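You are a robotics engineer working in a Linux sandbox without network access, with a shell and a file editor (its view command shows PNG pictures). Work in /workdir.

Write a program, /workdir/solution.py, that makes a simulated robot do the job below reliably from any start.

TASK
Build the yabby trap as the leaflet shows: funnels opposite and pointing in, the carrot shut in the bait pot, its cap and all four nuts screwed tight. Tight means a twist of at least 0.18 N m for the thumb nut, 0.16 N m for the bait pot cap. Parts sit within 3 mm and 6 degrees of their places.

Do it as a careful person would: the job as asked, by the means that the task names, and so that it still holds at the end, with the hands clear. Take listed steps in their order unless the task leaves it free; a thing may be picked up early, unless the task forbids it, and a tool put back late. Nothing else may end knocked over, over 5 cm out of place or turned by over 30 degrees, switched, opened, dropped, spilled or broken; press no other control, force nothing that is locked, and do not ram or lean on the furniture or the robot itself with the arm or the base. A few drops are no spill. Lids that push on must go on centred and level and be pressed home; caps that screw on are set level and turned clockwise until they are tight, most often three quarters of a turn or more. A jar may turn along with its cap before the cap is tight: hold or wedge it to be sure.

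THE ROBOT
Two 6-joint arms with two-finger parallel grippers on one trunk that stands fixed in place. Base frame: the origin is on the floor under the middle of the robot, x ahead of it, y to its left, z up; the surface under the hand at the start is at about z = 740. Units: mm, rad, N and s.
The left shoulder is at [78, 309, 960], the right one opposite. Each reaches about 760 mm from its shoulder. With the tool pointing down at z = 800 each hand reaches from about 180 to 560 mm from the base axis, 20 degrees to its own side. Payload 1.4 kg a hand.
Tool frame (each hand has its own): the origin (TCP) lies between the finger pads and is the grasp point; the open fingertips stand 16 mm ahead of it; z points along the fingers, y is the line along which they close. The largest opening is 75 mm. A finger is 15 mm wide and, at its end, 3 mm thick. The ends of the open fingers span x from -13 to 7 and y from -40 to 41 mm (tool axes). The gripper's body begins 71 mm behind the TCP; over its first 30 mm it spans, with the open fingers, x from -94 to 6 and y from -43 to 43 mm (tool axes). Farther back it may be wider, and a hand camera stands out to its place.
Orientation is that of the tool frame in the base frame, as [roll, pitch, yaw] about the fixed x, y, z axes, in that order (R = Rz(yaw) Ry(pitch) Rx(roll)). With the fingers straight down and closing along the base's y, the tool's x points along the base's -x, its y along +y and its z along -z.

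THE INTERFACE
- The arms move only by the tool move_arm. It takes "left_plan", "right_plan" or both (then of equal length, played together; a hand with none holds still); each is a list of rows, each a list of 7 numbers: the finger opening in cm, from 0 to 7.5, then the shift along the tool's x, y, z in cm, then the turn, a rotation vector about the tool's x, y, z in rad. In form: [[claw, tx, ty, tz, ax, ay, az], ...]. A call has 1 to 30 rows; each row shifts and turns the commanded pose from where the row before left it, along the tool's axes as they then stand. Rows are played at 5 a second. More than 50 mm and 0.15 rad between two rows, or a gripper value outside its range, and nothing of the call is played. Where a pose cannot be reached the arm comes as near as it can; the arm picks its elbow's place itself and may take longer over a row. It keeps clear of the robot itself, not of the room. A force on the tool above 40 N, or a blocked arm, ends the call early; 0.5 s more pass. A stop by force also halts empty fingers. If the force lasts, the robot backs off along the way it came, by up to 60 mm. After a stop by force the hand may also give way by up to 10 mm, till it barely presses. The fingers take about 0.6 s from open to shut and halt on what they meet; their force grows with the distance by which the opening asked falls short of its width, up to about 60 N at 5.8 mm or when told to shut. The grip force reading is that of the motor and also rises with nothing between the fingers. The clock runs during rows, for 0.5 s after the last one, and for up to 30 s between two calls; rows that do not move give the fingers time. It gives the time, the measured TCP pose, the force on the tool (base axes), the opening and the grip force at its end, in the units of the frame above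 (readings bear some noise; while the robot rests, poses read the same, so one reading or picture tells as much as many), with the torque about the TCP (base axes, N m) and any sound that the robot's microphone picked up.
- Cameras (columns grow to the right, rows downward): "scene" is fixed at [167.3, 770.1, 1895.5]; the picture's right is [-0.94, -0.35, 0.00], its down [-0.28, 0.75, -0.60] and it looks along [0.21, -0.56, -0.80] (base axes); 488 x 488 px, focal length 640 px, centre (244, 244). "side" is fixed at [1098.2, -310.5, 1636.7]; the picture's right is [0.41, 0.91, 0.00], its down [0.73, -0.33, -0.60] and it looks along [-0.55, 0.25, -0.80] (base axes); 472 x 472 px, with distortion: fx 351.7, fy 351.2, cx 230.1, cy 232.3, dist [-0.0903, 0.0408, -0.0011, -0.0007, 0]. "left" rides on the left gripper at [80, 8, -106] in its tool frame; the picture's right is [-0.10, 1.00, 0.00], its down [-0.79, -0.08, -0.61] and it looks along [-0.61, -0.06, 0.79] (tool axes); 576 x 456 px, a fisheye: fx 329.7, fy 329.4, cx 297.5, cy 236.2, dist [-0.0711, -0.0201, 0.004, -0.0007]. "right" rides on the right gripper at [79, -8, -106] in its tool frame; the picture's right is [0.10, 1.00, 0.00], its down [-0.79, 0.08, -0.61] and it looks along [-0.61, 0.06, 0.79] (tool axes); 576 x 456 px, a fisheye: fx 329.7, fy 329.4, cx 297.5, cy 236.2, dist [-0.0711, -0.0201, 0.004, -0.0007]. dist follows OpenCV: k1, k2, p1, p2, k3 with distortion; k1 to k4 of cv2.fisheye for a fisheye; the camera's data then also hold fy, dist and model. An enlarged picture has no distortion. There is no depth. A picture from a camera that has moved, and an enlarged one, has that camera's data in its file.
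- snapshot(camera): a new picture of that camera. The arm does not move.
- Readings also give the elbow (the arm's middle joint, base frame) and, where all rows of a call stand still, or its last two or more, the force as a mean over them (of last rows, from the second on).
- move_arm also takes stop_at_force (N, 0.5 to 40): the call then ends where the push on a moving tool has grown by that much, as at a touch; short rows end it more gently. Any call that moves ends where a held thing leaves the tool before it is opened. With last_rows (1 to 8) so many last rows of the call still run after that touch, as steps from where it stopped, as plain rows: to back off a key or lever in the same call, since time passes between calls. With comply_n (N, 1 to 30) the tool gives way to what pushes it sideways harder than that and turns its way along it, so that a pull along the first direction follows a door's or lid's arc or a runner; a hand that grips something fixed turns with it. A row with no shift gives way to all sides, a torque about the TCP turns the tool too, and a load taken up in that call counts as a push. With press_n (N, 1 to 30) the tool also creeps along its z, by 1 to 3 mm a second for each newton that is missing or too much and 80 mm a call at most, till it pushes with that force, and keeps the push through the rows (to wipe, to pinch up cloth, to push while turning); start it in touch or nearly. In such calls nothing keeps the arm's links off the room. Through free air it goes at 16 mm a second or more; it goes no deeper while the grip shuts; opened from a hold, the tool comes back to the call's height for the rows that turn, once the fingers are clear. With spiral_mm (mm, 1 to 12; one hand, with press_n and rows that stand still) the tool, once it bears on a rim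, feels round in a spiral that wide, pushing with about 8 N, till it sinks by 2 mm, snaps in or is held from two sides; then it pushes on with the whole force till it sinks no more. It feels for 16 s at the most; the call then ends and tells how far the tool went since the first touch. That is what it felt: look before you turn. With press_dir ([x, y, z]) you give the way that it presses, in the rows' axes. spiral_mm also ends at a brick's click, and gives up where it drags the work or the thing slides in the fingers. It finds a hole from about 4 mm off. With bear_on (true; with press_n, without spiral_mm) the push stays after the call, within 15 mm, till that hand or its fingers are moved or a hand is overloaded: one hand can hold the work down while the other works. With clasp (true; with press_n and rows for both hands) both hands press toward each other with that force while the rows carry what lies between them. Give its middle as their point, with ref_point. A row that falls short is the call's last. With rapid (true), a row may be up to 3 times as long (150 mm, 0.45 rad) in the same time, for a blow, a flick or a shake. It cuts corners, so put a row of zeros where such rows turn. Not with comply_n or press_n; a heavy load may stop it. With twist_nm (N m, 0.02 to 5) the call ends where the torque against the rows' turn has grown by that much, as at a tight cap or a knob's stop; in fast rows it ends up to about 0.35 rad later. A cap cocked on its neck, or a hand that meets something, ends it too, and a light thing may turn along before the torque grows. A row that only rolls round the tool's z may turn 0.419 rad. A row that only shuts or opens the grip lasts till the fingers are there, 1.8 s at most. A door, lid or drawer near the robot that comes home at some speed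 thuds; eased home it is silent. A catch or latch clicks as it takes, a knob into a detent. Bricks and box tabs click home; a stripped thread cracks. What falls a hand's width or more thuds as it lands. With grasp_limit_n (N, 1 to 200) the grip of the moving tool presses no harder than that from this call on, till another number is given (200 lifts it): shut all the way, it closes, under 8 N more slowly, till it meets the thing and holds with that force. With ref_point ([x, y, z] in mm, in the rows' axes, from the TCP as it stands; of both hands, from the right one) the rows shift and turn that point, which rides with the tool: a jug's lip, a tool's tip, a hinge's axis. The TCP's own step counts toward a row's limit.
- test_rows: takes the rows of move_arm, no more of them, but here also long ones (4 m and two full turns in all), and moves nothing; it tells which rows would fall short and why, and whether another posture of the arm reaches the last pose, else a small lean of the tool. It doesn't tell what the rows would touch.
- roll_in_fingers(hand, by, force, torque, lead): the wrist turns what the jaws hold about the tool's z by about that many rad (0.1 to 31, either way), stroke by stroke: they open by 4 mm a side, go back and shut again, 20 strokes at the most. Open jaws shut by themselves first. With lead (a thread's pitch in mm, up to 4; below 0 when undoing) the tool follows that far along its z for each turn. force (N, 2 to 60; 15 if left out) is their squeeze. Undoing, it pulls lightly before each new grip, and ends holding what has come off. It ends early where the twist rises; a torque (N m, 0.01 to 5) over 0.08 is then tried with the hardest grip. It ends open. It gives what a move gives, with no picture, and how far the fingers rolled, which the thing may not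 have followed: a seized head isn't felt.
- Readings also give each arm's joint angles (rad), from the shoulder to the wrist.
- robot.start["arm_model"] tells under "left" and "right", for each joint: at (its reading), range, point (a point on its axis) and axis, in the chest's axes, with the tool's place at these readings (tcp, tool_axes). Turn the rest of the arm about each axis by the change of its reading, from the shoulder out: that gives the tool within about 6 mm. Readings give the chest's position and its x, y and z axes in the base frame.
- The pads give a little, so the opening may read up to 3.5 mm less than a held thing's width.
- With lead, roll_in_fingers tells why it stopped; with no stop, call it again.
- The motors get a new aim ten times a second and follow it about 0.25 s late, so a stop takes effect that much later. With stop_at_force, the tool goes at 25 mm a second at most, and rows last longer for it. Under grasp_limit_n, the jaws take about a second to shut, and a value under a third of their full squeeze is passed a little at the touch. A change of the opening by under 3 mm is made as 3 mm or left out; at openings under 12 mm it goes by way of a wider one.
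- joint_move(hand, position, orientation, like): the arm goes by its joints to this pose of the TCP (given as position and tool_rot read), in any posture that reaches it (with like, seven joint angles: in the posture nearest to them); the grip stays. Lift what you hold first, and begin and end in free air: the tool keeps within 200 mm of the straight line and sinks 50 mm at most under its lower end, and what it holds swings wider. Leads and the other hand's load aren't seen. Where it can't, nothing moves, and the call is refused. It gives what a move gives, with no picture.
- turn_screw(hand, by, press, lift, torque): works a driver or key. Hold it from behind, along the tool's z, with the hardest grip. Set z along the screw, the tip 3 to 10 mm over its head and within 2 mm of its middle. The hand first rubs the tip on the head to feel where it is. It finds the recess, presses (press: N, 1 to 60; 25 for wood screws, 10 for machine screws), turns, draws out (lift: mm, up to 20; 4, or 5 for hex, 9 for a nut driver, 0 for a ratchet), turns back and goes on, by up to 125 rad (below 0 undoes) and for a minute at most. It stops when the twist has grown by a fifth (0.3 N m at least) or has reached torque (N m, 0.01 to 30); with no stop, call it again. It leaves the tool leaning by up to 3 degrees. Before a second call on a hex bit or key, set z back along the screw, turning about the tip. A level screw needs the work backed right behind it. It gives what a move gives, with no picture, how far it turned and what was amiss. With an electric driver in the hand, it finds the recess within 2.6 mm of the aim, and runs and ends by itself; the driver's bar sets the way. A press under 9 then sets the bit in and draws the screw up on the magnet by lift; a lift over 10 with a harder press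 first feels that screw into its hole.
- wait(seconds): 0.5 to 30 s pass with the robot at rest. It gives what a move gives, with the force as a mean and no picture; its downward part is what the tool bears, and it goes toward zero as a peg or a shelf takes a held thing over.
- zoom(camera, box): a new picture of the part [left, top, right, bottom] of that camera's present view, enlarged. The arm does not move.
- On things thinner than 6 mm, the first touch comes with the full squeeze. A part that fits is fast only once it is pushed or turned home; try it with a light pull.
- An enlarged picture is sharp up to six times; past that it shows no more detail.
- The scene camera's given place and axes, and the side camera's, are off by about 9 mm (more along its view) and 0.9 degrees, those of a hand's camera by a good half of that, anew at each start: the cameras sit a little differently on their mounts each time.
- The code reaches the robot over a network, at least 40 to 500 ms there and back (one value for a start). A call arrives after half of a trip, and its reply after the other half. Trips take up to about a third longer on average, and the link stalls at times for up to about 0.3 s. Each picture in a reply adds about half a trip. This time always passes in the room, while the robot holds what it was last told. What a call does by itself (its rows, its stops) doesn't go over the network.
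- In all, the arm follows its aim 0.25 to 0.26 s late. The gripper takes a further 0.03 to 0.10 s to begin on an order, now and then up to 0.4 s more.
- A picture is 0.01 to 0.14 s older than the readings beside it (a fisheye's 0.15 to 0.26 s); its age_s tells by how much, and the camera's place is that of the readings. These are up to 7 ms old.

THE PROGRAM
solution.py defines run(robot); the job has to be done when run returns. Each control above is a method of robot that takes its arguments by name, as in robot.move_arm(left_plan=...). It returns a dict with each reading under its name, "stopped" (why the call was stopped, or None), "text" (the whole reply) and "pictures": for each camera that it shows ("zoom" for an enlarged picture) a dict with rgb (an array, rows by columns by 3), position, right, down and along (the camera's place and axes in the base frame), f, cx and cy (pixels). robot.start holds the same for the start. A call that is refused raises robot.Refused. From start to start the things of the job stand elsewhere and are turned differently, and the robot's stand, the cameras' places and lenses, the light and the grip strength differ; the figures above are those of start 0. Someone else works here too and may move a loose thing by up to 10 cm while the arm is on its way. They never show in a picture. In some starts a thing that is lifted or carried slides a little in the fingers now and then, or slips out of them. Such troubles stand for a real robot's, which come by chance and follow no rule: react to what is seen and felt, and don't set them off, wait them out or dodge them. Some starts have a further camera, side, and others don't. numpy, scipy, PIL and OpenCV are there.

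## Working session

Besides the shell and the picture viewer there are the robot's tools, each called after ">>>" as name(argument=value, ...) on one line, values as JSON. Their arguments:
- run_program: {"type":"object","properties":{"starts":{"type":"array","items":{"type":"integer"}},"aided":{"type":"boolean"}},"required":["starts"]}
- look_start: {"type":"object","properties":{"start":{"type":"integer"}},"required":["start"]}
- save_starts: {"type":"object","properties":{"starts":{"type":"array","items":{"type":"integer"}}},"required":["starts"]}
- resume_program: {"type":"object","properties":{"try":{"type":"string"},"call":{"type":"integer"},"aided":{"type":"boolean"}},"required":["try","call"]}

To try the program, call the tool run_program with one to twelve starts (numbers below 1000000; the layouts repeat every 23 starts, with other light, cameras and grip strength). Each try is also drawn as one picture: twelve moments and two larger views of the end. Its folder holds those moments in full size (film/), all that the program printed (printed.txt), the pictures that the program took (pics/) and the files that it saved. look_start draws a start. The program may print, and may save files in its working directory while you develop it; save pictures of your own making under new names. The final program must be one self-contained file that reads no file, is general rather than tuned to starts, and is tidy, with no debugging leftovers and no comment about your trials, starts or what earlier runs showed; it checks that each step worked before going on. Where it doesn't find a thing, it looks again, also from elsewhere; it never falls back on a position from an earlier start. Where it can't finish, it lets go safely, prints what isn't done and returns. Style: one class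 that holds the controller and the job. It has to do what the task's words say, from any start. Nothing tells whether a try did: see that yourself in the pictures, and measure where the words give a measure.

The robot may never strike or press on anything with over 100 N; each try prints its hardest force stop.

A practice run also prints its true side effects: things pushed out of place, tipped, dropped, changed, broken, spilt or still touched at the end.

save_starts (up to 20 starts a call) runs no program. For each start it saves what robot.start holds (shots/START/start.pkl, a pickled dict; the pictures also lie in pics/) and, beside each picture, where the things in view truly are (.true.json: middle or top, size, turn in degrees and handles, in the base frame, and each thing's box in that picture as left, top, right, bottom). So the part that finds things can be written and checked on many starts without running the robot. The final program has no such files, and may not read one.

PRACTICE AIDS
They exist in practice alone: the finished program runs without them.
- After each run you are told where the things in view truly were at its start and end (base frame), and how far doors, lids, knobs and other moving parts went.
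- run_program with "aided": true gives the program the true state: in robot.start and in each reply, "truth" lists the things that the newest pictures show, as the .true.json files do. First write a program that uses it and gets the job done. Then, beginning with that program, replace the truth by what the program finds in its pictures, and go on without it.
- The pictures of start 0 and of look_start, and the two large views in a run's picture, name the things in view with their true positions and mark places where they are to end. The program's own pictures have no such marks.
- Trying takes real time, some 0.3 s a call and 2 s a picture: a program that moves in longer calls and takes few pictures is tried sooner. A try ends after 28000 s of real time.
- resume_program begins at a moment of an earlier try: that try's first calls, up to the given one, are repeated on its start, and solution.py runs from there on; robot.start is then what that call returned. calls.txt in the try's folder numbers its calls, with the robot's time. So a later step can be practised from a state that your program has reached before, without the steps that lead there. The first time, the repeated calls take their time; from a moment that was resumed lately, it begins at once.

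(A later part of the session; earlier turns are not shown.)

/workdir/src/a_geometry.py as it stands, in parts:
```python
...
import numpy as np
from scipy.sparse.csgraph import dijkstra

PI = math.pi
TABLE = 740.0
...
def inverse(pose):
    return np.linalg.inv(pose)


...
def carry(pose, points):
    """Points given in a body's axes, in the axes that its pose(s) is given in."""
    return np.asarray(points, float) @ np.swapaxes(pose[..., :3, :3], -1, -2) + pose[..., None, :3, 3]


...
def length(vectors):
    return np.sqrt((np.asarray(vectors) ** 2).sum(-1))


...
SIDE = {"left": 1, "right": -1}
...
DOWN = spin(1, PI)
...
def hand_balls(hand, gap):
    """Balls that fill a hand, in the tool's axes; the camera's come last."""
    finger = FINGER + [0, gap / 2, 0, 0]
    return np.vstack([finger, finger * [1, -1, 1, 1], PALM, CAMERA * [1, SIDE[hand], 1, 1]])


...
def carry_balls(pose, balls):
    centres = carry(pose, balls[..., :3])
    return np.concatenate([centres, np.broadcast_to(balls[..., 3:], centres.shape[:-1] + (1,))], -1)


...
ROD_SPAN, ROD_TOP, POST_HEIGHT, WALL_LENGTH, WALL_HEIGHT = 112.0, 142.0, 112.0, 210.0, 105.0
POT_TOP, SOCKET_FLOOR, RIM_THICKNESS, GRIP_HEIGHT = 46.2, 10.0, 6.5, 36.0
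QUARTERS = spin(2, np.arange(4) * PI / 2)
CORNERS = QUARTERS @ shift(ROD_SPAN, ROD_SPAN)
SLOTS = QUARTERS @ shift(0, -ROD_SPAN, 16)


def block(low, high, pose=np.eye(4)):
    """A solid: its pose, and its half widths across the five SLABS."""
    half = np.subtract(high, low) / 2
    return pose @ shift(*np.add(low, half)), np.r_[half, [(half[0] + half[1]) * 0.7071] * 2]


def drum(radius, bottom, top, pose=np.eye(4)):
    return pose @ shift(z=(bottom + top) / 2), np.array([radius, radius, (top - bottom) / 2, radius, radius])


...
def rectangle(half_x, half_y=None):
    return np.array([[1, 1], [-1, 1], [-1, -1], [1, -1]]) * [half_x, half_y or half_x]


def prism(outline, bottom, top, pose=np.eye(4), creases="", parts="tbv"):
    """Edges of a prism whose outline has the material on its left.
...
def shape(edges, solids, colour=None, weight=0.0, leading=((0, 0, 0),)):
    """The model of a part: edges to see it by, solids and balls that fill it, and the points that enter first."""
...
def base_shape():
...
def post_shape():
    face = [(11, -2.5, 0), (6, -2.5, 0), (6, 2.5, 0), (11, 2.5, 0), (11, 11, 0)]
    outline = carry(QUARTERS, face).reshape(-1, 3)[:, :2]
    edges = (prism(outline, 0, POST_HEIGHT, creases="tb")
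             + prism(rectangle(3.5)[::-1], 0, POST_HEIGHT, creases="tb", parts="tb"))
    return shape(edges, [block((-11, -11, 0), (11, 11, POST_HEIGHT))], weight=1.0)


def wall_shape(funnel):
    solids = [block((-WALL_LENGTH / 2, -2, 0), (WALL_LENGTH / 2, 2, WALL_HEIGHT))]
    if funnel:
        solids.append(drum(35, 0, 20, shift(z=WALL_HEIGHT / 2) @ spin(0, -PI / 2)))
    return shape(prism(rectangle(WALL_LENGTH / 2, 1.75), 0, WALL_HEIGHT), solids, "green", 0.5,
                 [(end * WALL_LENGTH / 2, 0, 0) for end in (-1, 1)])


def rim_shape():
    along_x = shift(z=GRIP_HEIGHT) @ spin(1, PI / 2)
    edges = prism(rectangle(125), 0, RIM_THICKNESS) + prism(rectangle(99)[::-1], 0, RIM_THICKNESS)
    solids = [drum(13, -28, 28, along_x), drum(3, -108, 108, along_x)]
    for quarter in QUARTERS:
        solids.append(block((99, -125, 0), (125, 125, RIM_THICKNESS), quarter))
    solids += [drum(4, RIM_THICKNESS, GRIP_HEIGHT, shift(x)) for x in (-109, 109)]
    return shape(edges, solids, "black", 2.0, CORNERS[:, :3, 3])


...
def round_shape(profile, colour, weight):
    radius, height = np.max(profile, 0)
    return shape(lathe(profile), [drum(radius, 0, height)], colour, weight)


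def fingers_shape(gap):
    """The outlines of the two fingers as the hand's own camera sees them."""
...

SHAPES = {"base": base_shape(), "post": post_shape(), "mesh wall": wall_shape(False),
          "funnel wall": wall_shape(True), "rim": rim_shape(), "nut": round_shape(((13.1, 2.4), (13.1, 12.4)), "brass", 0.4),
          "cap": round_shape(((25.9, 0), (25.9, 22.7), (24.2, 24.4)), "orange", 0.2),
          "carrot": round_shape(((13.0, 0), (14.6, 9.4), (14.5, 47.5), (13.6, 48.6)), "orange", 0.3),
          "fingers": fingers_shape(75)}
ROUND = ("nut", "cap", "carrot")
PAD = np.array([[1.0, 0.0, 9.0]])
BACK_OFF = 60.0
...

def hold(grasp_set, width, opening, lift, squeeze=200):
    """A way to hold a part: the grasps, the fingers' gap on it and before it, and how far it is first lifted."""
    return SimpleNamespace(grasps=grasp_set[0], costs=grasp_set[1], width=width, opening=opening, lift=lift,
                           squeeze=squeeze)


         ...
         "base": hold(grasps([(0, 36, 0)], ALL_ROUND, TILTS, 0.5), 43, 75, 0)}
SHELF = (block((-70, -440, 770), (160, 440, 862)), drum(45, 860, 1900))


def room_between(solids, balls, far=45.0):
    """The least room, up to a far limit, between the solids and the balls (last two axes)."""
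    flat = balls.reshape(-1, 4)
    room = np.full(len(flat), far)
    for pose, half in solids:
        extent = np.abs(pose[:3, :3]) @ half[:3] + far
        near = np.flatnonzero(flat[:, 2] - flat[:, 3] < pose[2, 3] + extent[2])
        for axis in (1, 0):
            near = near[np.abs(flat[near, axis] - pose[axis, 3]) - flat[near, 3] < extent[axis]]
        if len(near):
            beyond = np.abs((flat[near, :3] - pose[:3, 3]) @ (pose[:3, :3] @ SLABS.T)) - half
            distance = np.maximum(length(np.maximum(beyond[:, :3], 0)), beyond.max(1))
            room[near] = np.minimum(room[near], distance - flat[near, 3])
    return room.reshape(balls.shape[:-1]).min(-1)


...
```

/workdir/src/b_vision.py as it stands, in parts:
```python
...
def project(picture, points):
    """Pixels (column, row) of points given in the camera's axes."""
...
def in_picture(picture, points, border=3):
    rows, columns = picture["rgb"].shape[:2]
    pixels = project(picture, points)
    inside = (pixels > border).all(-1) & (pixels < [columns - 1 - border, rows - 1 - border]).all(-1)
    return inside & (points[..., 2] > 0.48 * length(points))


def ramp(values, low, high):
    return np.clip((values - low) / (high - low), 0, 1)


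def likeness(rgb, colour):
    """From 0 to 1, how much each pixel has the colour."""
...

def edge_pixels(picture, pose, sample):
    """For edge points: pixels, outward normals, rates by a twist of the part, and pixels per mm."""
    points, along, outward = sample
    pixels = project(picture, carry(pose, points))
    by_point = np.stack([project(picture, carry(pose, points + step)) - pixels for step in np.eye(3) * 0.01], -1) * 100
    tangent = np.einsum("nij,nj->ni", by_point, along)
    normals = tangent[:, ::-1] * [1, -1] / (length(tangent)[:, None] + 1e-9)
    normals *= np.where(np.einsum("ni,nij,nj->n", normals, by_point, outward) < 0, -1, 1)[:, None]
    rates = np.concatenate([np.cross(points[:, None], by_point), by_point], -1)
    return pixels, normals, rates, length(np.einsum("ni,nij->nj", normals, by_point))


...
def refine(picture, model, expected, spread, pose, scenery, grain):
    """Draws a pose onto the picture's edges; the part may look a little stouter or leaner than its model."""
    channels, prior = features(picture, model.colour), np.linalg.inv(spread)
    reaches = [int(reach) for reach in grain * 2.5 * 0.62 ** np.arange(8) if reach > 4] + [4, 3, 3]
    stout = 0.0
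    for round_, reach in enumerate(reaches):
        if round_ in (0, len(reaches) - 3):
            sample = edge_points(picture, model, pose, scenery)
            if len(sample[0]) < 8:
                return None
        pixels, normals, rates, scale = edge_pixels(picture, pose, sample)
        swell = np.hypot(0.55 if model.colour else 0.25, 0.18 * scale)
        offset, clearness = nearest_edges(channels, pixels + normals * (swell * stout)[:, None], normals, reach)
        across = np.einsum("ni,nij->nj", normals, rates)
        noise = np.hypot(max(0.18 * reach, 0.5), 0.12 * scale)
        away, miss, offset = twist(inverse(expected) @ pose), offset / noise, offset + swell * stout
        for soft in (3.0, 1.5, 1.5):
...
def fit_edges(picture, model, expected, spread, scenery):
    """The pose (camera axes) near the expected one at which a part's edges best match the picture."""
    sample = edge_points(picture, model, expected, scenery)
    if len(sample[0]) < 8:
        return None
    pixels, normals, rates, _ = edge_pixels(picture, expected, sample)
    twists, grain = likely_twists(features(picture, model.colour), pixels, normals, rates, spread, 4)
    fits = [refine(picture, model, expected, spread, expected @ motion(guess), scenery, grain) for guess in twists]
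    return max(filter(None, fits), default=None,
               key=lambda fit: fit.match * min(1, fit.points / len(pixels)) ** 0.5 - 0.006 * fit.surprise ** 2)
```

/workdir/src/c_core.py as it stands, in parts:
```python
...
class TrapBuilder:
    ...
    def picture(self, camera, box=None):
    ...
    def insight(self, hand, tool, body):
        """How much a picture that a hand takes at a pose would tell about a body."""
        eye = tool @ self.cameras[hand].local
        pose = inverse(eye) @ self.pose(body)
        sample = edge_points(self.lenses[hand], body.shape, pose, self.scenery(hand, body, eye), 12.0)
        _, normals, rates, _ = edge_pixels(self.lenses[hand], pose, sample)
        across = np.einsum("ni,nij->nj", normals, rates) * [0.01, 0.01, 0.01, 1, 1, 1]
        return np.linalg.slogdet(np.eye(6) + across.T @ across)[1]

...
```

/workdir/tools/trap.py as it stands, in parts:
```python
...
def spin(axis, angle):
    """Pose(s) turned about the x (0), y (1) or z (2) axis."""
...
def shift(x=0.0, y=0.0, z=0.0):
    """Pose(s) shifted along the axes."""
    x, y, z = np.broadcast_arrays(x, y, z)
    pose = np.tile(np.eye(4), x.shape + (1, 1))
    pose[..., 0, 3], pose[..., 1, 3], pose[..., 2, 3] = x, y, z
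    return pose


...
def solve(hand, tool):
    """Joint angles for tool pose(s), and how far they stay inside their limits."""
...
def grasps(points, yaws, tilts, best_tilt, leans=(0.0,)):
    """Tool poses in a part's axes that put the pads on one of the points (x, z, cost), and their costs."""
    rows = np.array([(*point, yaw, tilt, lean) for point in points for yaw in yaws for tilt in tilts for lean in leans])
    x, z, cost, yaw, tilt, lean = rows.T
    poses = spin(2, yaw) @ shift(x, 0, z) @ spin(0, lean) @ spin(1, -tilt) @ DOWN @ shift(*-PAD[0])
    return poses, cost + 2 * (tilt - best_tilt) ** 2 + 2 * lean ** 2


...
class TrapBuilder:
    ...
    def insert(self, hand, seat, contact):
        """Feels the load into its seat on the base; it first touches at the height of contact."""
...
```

View /workdir/v/z.png

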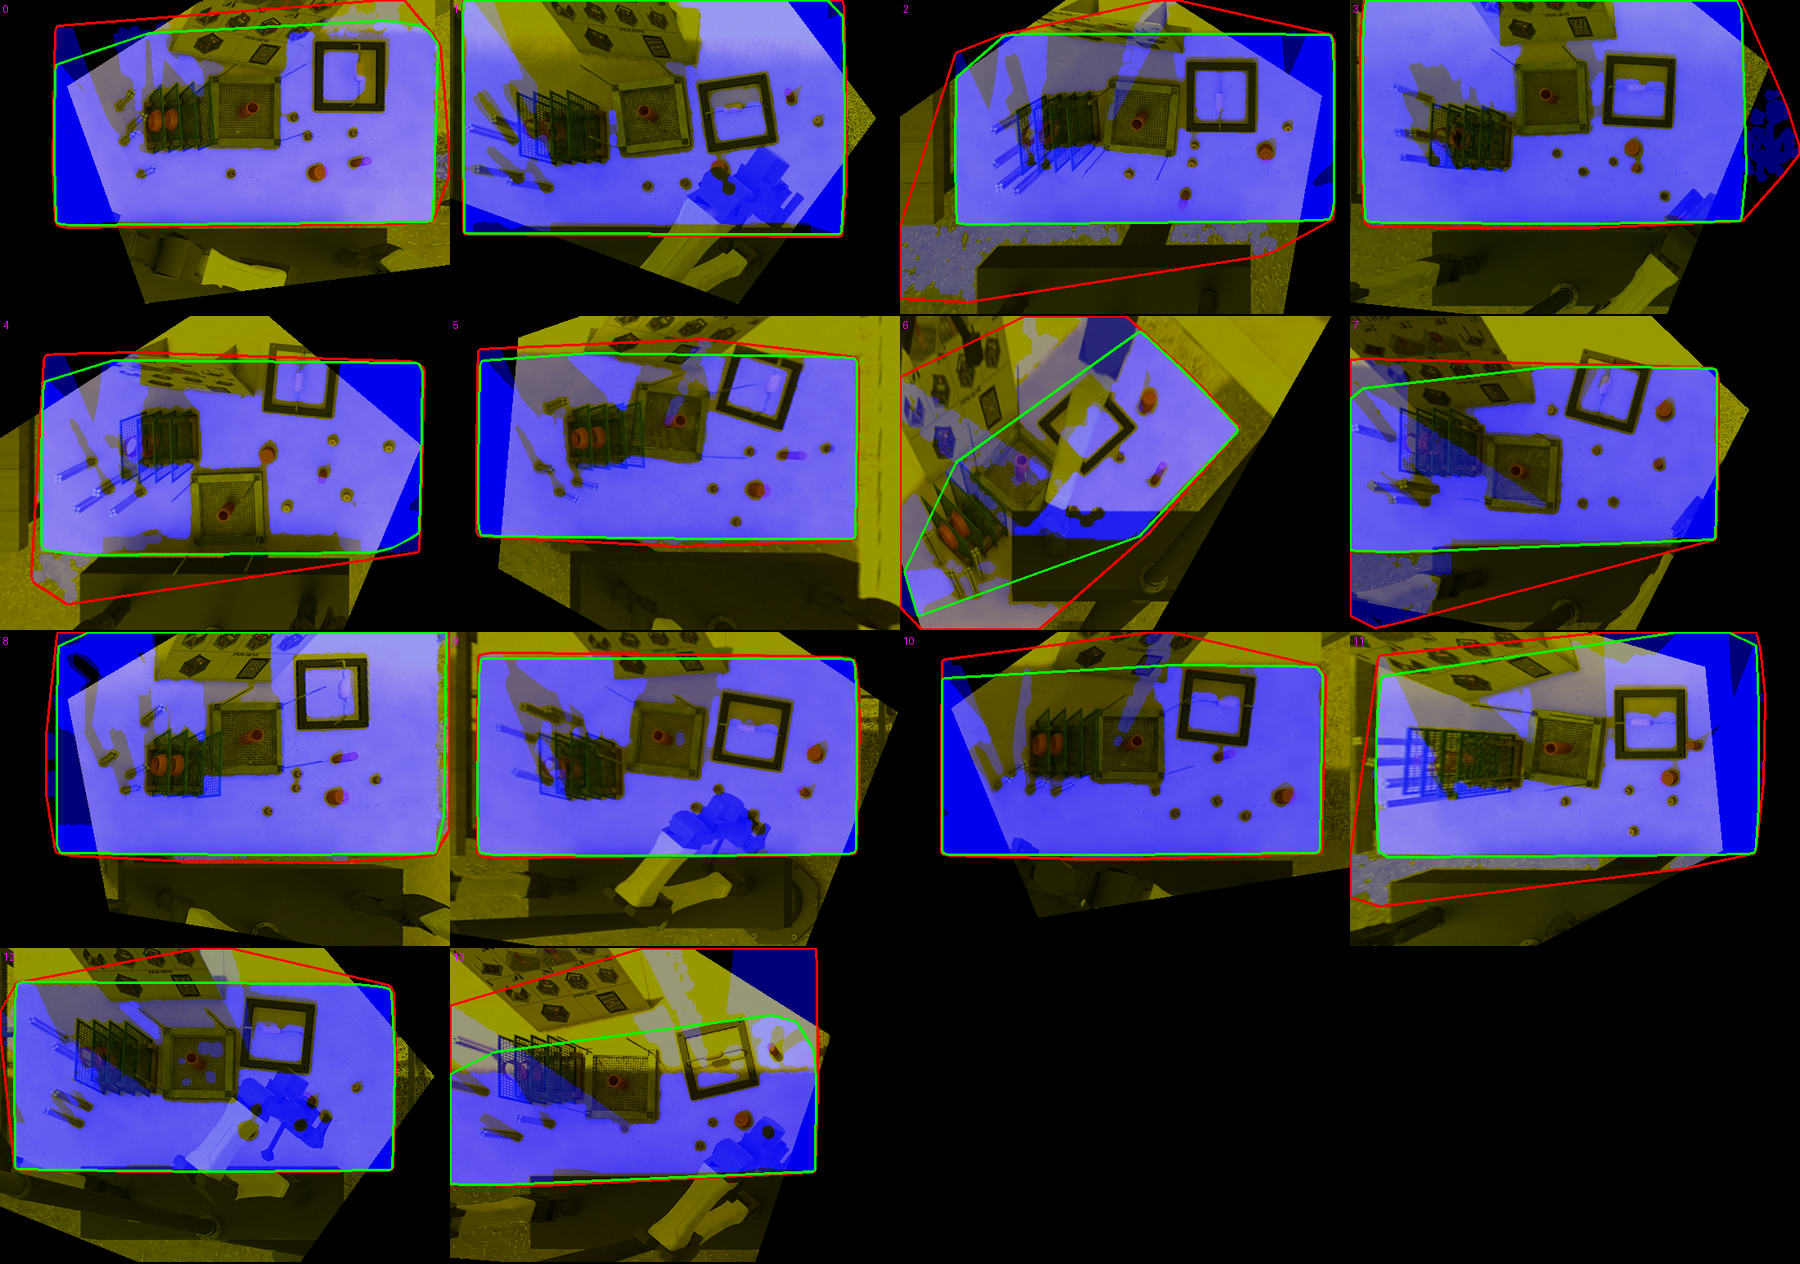

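```bash
cd /workdir; cat > /tmp/t.py <<'E'
import sys; sys.path.insert(0,'/workdir/tools')
from dev import *
g=grasps([(0,11.5,0)],[0],[0],0)[0][0]
for z in (38,130,142,160,190):
  print('z',z)
  for r in (140,180,220,380,400,410,420,430,440,450,470):
    yaws=np.arange(-2.1,2.11,.05); q,m=solve('left',shift(60+r,300,740+z)@spin(2,yaws)@g)
    good=np.r_[False,m>.12,False]; runs=np.flatnonzero(np.diff(good)).reshape(-1,2)
    i=len(yaws)//2
    print('  r',r,'sweep %.1f'%(max([b-a for a,b in runs],default=0)*.05),'mid margin %.2f'%m[i],q[i][1:4])
E
python3 /tmp/t.py
```

```text
z 38
  r 140 sweep 4.2 mid margin 0.39 [-0.02  2.66  0.51]
  r 180 sweep 4.2 mid margin 0.55 [0.12 2.5  0.52]
  r 220 sweep 4.2 mid margin 0.72 [0.25 2.34 0.55]
  r 380 sweep 4.0 mid margin 0.68 [0.75 1.53 0.86]
  r 400 sweep 4.0 mid margin 0.62 [0.82 1.4  0.92]
  r 410 sweep 4.0 mid margin 0.58 [0.86 1.33 0.95]
  r 420 sweep 4.0 mid margin 0.55 [0.9  1.25 0.99]
  r 430 sweep 4.0 mid margin 0.51 [0.95 1.17 1.03]
  r 440 sweep 4.0 mid margin 0.47 [0.99 1.08 1.07]
  r 450 sweep 4.0 mid margin 0.42 [1.05 0.98 1.12]
  r 470 sweep 4.0 mid margin 0.29 [1.18 0.72 1.24]
z 130
  r 140 sweep 4.2 mid margin 0.54 [-0.28  2.43  1.  ]
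  r 180 sweep 4.2 mid margin 0.58 [-0.11  2.3   0.96]
  r 220 sweep 4.2 mid margin 0.58 [0.04 2.15 0.95]
  r 380 sweep 4.0 mid margin 0.37 [0.63 1.34 1.16]
  r 400 sweep 4.0 mid margin 0.31 [0.72 1.2  1.22]
  r 410 sweep 4.0 mid margin 0.28 [0.77 1.12 1.26]
  r 420 sweep 4.0 mid margin 0.24 [0.82 1.03 1.29]
  r 430 sweep 4.0 mid margin 0.20 [0.88 0.93 1.34]
  r 440 sweep 4.0 mid margin 0.15 [0.94 0.81 1.39]
  r 450 sweep 1.5 mid margin 0.08 [1.02 0.66 1.46]
  r 470 sweep 0.9 mid margin -0.15 [1.24 0.24 1.66]
z 142
  r 140 sweep 4.2 mid margin 0.48 [-0.3   2.39  1.05]
  r 180 sweep 4.2 mid margin 0.52 [-0.13  2.26  1.01]
  r 220 sweep 4.2 mid margin 0.53 [0.02 2.12 1.  ]
  r 380 sweep 4.0 mid margin 0.33 [0.63 1.31 1.21]
  r 400 sweep 4.0 mid margin 0.27 [0.72 1.16 1.27]
  r 410 sweep 4.0 mid margin 0.24 [0.77 1.08 1.3 ]
  r 420 sweep 4.0 mid margin 0.20 [0.82 0.98 1.34]
  r 430 sweep 4.0 mid margin 0.15 [0.88 0.88 1.39]
  r 440 sweep 1.6 mid margin 0.09 [0.95 0.75 1.44]
  r 450 sweep 1.2 mid margin 0.01 [1.04 0.58 1.53]
  r 470 sweep 0.7 mid margin -0.15 [1.22 0.24 1.68]
z 160
  r 140 sweep 4.2 mid margin 0.41 [-0.32  2.33  1.13]
  r 180 sweep 4.2 mid margin 0.45 [-0.15  2.2   1.09]
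  r 220 sweep 4.2 mid margin 0.46 [0.   2.06 1.08]
  r 380 sweep 4.0 mid margin 0.26 [0.62 1.25 1.27]
  r 400 sweep 4.0 mid margin 0.20 [0.71 1.09 1.34]
  r 410 sweep 4.0 mid margin 0.16 [0.77 1.   1.37]
  r 420 sweep 4.0 mid margin 0.12 [0.82 0.9  1.42]
  r 430 sweep 1.3 mid margin 0.07 [0.89 0.78 1.47]
  r 440 sweep 1.0 mid margin -0.00 [0.97 0.63 1.54]
  r 450 sweep 0.8 mid margin -0.15 [1.13 0.33 1.68]
  r 470 sweep 0.3 mid margin -0.18 [1.19 0.24 1.72]
z 190
  r 140 sweep 4.2 mid margin 0.28 [-0.33  2.22  1.26]
  r 180 sweep 4.2 mid margin 0.32 [-0.17  2.1   1.21]
  r 220 sweep 4.2 mid margin 0.34 [-0.02  1.96  1.2 ]
  r 380 sweep 4.0 mid margin 0.14 [0.62 1.13 1.39]
  r 400 sweep 1.2 mid margin 0.07 [0.72 0.96 1.46]
  r 410 sweep 0.9 mid margin 0.03 [0.79 0.85 1.51]
  r 420 sweep 0.7 mid margin -0.03 [0.86 0.72 1.56]
  r 430 sweep 0.5 mid margin -0.11 [0.95 0.55 1.64]
  r 440 sweep 0.2 mid margin -0.26 [1.11 0.24 1.79]
  r 450 sweep 0.0 mid margin -0.25 [1.12 0.24 1.78]
  r 470 sweep 0.0 mid margin -0.23 [1.13 0.24 1.77]
```

```bash
cd /workdir/src; python3 - <<'E'
s=open('a_geometry.py').read()
s=s.replace("from scipy.sparse.csgraph import dijkstra","from scipy.optimize import linear_sum_assignment\nfrom scipy.sparse.csgraph import dijkstra")
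s=s.replace('''SLOTS = QUARTERS @ shift(0, -ROD_SPAN, 16)
''','''SLOTS = QUARTERS @ shift(0, -ROD_SPAN, 16)
RACK_SLOTS = shift(0, np.array([-79.0, -25.0, 29.0, 83.0]), 8) @ spin(0, 0.04)
''')
s=s.replace('''def rim_shape():''','''def rack_shape():
    """The rack, which is seen by the four walls that stand in it."""
    edges = [edge for slot in RACK_SLOTS for edge in prism(rectangle(WALL_LENGTH / 2, 1.75), 0, WALL_HEIGHT, slot)]
    solids = [block((-85, -102, 0), (85, 106, 8))] + [block((x, -95, 8), (x + 20, 99, 28)) for x in (-82, 62)]
    return shape(edges, solids, "green")


def rim_shape():''')
a=s.index('SHAPES = {'); b=s.index('ROUND = (')
s=s[:a]+'''SHAPES = {"base": base_shape(), "post": post_shape(), "mesh wall": wall_shape(False),
          "funnel wall": wall_shape(True), "rack": rack_shape(), "rim": rim_shape(), "fingers": fingers_shape(75),
          "nut": round_shape(((13.1, 2.4), (13.1, 12.4)), "brass", 0.4),
          "cap": round_shape(((25.9, 0), (25.9, 22.7), (24.2, 24.4)), "orange", 0.2),
          "carrot": round_shape(((13.0, 0), (14.6, 9.4), (14.5, 47.5), (13.6, 48.6)), "orange", 0.3)}
KIT = {"base": 1, "rack": 1, "rim": 1, "cap": 1, "carrot": 1, "nut": 4, "post": 4, "mesh wall": 2, "funnel wall": 2}
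'''+s[b:]
a=s.index('def hold('); b=s.index('def room_between')
mid=s[a:b]
s=s[:a]+s[b:]
a=s.index('PAD = np'); b=s.index('def room_between')
s=s[:a]+'''SHELF = (block((-70, -440, 770), (160, 440, 862)), drum(45, 860, 1900))
SQUARE = block((-127, -127, 0), (127, 127, ROD_TOP))
LAYER = block((-200, -900, TABLE), (1000, 900, TABLE + ROD_TOP))


'''+s[b:]+'''

# ------------------------------------------------------------------ how the parts are held and where they go

PAD = np.array([[1.0, 0.0, 9.0]])
BACK_OFF = 60.0
TIGHT = 380.0  # the twist in N mm that a nut or the cap has to stand
ALL_ROUND, BOTH_WAYS = np.arange(24) * PI / 12, (0, PI)
TILTS = np.radians([0, 10, 20, 30, 37, 44, 50])
WALL_PINCH = WALL_HEIGHT - 9


def grasps(points, yaws, tilts, best_tilt, leans=(0.0,)):
    """Tool poses in a part's axes that put the pads on one of the points (x, z, cost), and their costs."""
    rows = np.array([(*point, yaw, tilt, lean) for point in points for yaw in yaws for tilt in tilts for lean in leans])
    x, z, cost, yaw, tilt, lean = rows.T
    poses = spin(2, yaw) @ shift(x, 0, z) @ spin(0, lean) @ spin(1, -tilt) @ DOWN @ shift(*-PAD[0])
    return poses, cost + 2 * (tilt - best_tilt) ** 2 + 2 * lean ** 2


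def hold(grasp_set, width, opening, lift, squeeze=200, clear_of=()):
    """A way to hold a part: the grasps, the fingers' gap on it and before it, and how far it is first lifted."""
    poses, costs = grasp_set
    hands = np.vstack([hand_balls(hand, opening) for hand in SIDE])
    room = np.min([room_between(clear_of, carry_balls(poses @ shift(z=-back), hands)) for back in (0, 30, 60)], 0)
    return SimpleNamespace(grasps=poses[room > 6], costs=(costs + 3 / room)[room > 6], width=width, opening=opening,
                           lift=lift, squeeze=squeeze)


def seats(places, height, yaws, contact):
    """Place by place, the poses on the base that suit a part, and the height at which it first touches."""
    poses = (places @ shift(z=height))[:, None] @ spin(2, np.array(yaws, float))
    return SimpleNamespace(places=poses, contact=contact, rise=contact + 25 - poses[0, 0, 2, 3])


WALL_HOLD = hold(grasps([(x, WALL_PINCH, abs(x) / 80) for x in (0, -25, 25, -50)], BOTH_WAYS, TILTS[:6], 0.35),
                 3, 26, 45)
HOLDS = {"nut": hold(grasps([(0, 9.5, 0)], ALL_ROUND, TILTS, 0), 24, 48, 35),
         "cap": hold(grasps([(0, 17, 0)], ALL_ROUND, TILTS, 0), 51, 75, 35),
         "upright cap": hold(grasps([(0, 17, 0)], ALL_ROUND, [0], 0), 51, 75, 35),
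         "carrot": hold(grasps([(0, 45, 0)], ALL_ROUND, TILTS, 0), 28, 54, 35, 20),
         "post": hold(grasps([(0, 80, 0), (0, 95, 0.2), (0, 105, 0.5)], ALL_ROUND[::6], np.r_[TILTS, 0.98, 1.08], 0.45),
                      22, 48, 30),
         "mesh wall": WALL_HOLD, "funnel wall": WALL_HOLD,
         "give wall": hold(grasps([(-70, WALL_PINCH, 0)], BOTH_WAYS, TILTS[4:5], 0), 3, 26, 45),
         "take wall": hold(grasps([(-50, WALL_PINCH, 0)], BOTH_WAYS, TILTS[5:6], 0), 3, 30, 0),
         "rim": hold(grasps([(x, GRIP_HEIGHT, abs(x) / 60) for x in (0, -10)], BOTH_WAYS, TILTS[:6], 0.2,
                            np.radians(np.arange(-50, 51, 10))), 25, 48, 30),
         "wire": hold(grasps([(x, GRIP_HEIGHT - 1, 0) for x in (-60, -80)], BOTH_WAYS, TILTS, 0.5), 5, 34, 0),
         "base": hold(grasps([(0, 36, 0)], ALL_ROUND, TILTS, 0.5), 43, 75, 0, clear_of=SHAPES["base"].solids[1:])}
MIDDLE = np.eye(4)[None]
# In the leaflet's order.  The rim's handle runs along the funnel walls.
SEATS = {"carrot": seats(MIDDLE, 9, ALL_ROUND, POT_TOP), "cap": seats(MIDDLE, POT_TOP - 1, ALL_ROUND, POT_TOP),
         "post": seats(CORNERS, SOCKET_FLOOR, ALL_ROUND[::6], ROD_TOP),
         "mesh wall": seats(SLOTS[1::2], 0, BOTH_WAYS, POST_TOP), "funnel wall": seats(SLOTS[::2], 0, [0], POST_TOP),
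         "rim": seats(MIDDLE, POST_TOP, BOTH_WAYS, ROD_TOP), "nut": seats(CORNERS, 135.5, ALL_ROUND, ROD_TOP)}
THREADS = {"nut": SimpleNamespace(pitch=1.0, home=130.0, grasp=grasps([(0, 11.5, 0)], [0], [0], 0)[0][0]),
           "cap": SimpleNamespace(pitch=4.0, home=38.0, grasp=grasps([(0, 17, 0)], [0], [0], 0)[0][0])}
'''
s=s.replace('''POT_TOP, SOCKET_FLOOR, RIM_THICKNESS, GRIP_HEIGHT = 46.2, 10.0, 6.5, 36.0
''','''POT_TOP, SOCKET_FLOOR, RIM_THICKNESS, GRIP_HEIGHT = 46.2, 10.0, 6.5, 36.0
POST_TOP = SOCKET_FLOOR + POST_HEIGHT
''')
open('a_geometry.py','w').write(s)

s=open('b_vision.py').read()
s+='''

# ------------------------------------------------------------------ first sight of things

CELL = 3.0
CELLS = np.moveaxis(np.mgrid[-150:1000:CELL, -850:850:CELL, 0:1][..., 0], 0, -1).astype(np.float32)


def mark(colour, height, width, yaws, doubt=4.0):
    """What shows a part in a top view, the yaws to try from there, and how well it tells the place."""
    step = yaws[1] - yaws[0] if len(yaws) > 1 else 2e-4
    return SimpleNamespace(colour=colour, height=height, width=width, yaws=yaws,
                           sigmas=[1e-4, 1e-4, step / 2, 300, 300, 0.05], doubt=doubt)


MARKS = {"base": mark("orange", 28, 43, np.arange(-2.5, 3) * PI / 12, 6),
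         "rack": mark("green", 62, 230, np.arange(-2, 3) * 0.2, 18),
         "rim": mark("brass", GRIP_HEIGHT, 26, np.arange(-1, 2) * 0.2, 7),
         "cap": mark("orange", 12, 52, [0]), "carrot": mark("orange", 24, 29, [0]), "nut": mark("brass", 7, 26, [0]),
         "post": mark(None, POST_HEIGHT, 22, np.arange(3) * PI / 6)}


def disc(diameter):
    return cv2.getStructuringElement(cv2.MORPH_ELLIPSE, (int(diameter / CELL) // 2 * 2 + 1,) * 2)


def sample(picture, channels, points):
    """The values of a picture's channels at points (camera axes)."""
    pixels = project(picture, points).astype(np.float32)
    return cv2.remap(np.ascontiguousarray(channels), pixels[..., 0], pixels[..., 1], cv2.INTER_LINEAR)


def top_view(picture, eye, height):
    """A picture laid out on a level plane over the table, and which of the CELLS it shows."""
    points = carry(inverse(eye) @ shift(z=TABLE + height), CELLS)
    return sample(picture, picture["rgb"], points), in_picture(picture, points)


def post_tops(picture, eye):
    """Pale spots that have an upright shaft under them, the likeliest first."""
    rgb, seen = top_view(picture, eye, POST_HEIGHT)
    red, _, blue = np.moveaxis(rgb.astype(np.float32) + 6, -1, 0)
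    pale = cv2.morphologyEx(cv2.GaussianBlur((blue - red) / (blue + red), (0, 0), 1.2), cv2.MORPH_TOPHAT, disc(39))
    bright = cv2.GaussianBlur(blue, (0, 0), 1.5)
    pale = cv2.GaussianBlur(pale, (0, 0), 1.5) * ramp(bright / cv2.blur(blue, (15, 15)), 0.8, 1.05)
    pale *= ramp(bright, 50, 90) * cv2.erode(seen.astype(np.uint8), disc(15))
    peaks = (pale == cv2.dilate(pale, disc(24))) & (pale > 0.008)
    if not peaks.any():
        return []
    tops = CELLS[peaks] + [0, 0, TABLE + POST_HEIGHT]
    across = np.cross(tops - eye[:3, 3], [0, 0, 1])
    rows = tops[:, None] + (across / length(across)[:, None])[:, None] * np.arange(-18, 19, 1.5)[:, None]
    shafts = np.hstack([rows - [0, 0, down] for down in range(20, 105, 6)])
    shade = sample(picture, picture["rgb"].mean(2).astype(np.float32), carry(inverse(eye), shafts))
    stripes = np.diff(np.log(shade + 10).reshape(len(tops), -1, rows.shape[1]))
    usual = np.median(stripes, 1)
    merit = np.minimum(pale[peaks], 0.06) ** 0.5 * usual.std(1) / (np.abs(stripes - usual[:, None]).mean((1, 2)) + 0.03)
    return [(*tops[k, :2], 0.0) for k in np.argsort(-merit) if merit[k] > 0.18]


def guesses(picture, eye, kind):
    """Places and yaws at which a picture suggests a part, the likeliest first."""
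    if kind == "post":
        return post_tops(picture, eye)
    sign, found = MARKS[kind], []
    rgb, seen = top_view(picture, eye, sign.height)
    orange = seen & (likeness(rgb, "orange") > 0.6)
    mask = seen & (likeness(rgb, sign.colour) > 0.5) & (orange == (sign.colour == "orange"))
    mask = cv2.morphologyEx(mask.astype(np.uint8), cv2.MORPH_OPEN, np.ones((2, 2)), anchor=(0, 0))
    mask = cv2.morphologyEx(mask, cv2.MORPH_CLOSE, disc(sign.width / 3.5))
    for contour in cv2.findContours(mask, cv2.RETR_EXTERNAL, cv2.CHAIN_APPROX_NONE)[0]:
        rim = CELLS[contour[:, 0, 1], contour[:, 0, 0], :2]
        middle, sides, angle = cv2.minAreaRect(rim)
        misfit = abs(min(sides) + CELL - sign.width) / sign.width
        if misfit > 0.35:
            continue
        yaw = 0.0
        if kind == "rim":
            yaw, misfit = math.radians(angle + 90 * (sides[1] > sides[0])), abs(max(sides) - 56)
        elif kind == "rack":
            funnels = orange & (cv2.fillConvexPoly(np.zeros_like(mask), cv2.convexHull(contour), 1) > 0)
            if not funnels.any():
                continue
            x, y = CELLS[funnels].mean(0)[:2] - middle
            yaw = math.atan2(-x, y)
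        found.append((misfit, (*middle, yaw)))
    return [guess for _, guess in sorted(found)]


def hull_of(cells):
    hull = cv2.convexHull(cv2.findNonZero(cells.astype(np.uint8)))
    return cv2.fillConvexPoly(np.zeros(cells.shape, np.uint8), hull, 1) > 0


def cell_of(points):
    """The index of the cells under points."""
    index = np.round((points[..., :2] - CELLS[0, 0, :2]) / CELL).astype(int).clip(0, np.array(CELLS.shape[:2]) - 1)
    return index[..., 0], index[..., 1]


def bare_table(picture, eye, inside):
    """The cells in which a picture shows the same plain surface as inside a patch of the table."""
    rgb, seen = top_view(picture, eye, 0)
    if (seen & inside).sum() < 2000:
        return np.zeros(seen.shape, bool)
    logs = np.log(rgb.astype(np.float32) + 6)
    tint = cv2.blur(logs[..., :2] - logs[..., 1:], (3, 3))
    step = cv2.morphologyEx(cv2.medianBlur(logs[..., 1], 3), cv2.MORPH_GRADIENT, disc(15))
    plain = (length(tint - np.median(tint[seen & inside], 0)) < 0.06) & (step < np.median(step[seen & inside]) + 0.07)
    labels = cv2.connectedComponents(cv2.morphologyEx((plain & seen).astype(np.uint8), cv2.MORPH_OPEN, disc(24)))[1]
    return np.isin(labels, labels[inside]) & (labels > 0)


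def table_depth(views, things):
    """For each cell, how far it lies inside the table's edge; from (picture, eye) pairs and points on the table."""
    inside = np.zeros(CELLS.shape[:2], bool)
    inside[cell_of(things)] = True
    inside = hull_of(inside)
    table = hull_of(inside | (np.sum([bare_table(*view, inside) for view in views], 0) >= 2)).astype(np.uint8)
    return (cv2.distanceTransform(table, cv2.DIST_L2, 5) - cv2.distanceTransform(1 - table, cv2.DIST_L2, 5)) * CELL
'''
s=s.replace("sample = edge_points","points = edge_points").replace("len(sample[0])","len(points[0])").replace("edge_pixels(picture, pose, sample)\n        swell","edge_pixels(picture, pose, points)\n        swell").replace("edge_pixels(picture, expected, sample)","edge_pixels(picture, expected, points)")
s=s.replace('''def edge_pixels(picture, pose, sample):''','''def edge_pixels(picture, pose, edges):''').replace("points, along, outward = sample","points, along, outward = edges")
s=s.replace("points = edge_points","edges = edge_points").replace("len(points[0])","len(edges[0])").replace("edge_pixels(picture, pose, points)","edge_pixels(picture, pose, edges)").replace("edge_pixels(picture, expected, points)","edge_pixels(picture, expected, edges)")
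s=s.replace('''    return max(filter(None, fits), default=None,
               key=lambda fit: fit.match * min(1, fit.points / len(pixels)) ** 0.5 - 0.006 * fit.surprise ** 2)''','''    return max(filter(None, fits), default=None,
               key=lambda fit: fit.match * min(1, fit.points / len(pixels)) ** 0.5 - 0.006 * fit.surprise ** 2)''')
open('b_vision.py','w').write(s)
E
grep -n "sample" b_vision.py c_core.py
```

```text
b_vision.py:238:def sample(picture, channels, points):
b_vision.py:247:    return sample(picture, picture["rgb"], points), in_picture(picture, points)
b_vision.py:265:    shade = sample(picture, picture["rgb"].mean(2).astype(np.float32), carry(inverse(eye), shafts))
c_core.py:184:        sample = edge_points(self.lenses[hand], body.shape, pose, self.scenery(hand, body, eye), 12.0)
c_core.py:185:        _, normals, rates, _ = edge_pixels(self.lenses[hand], pose, sample)
```

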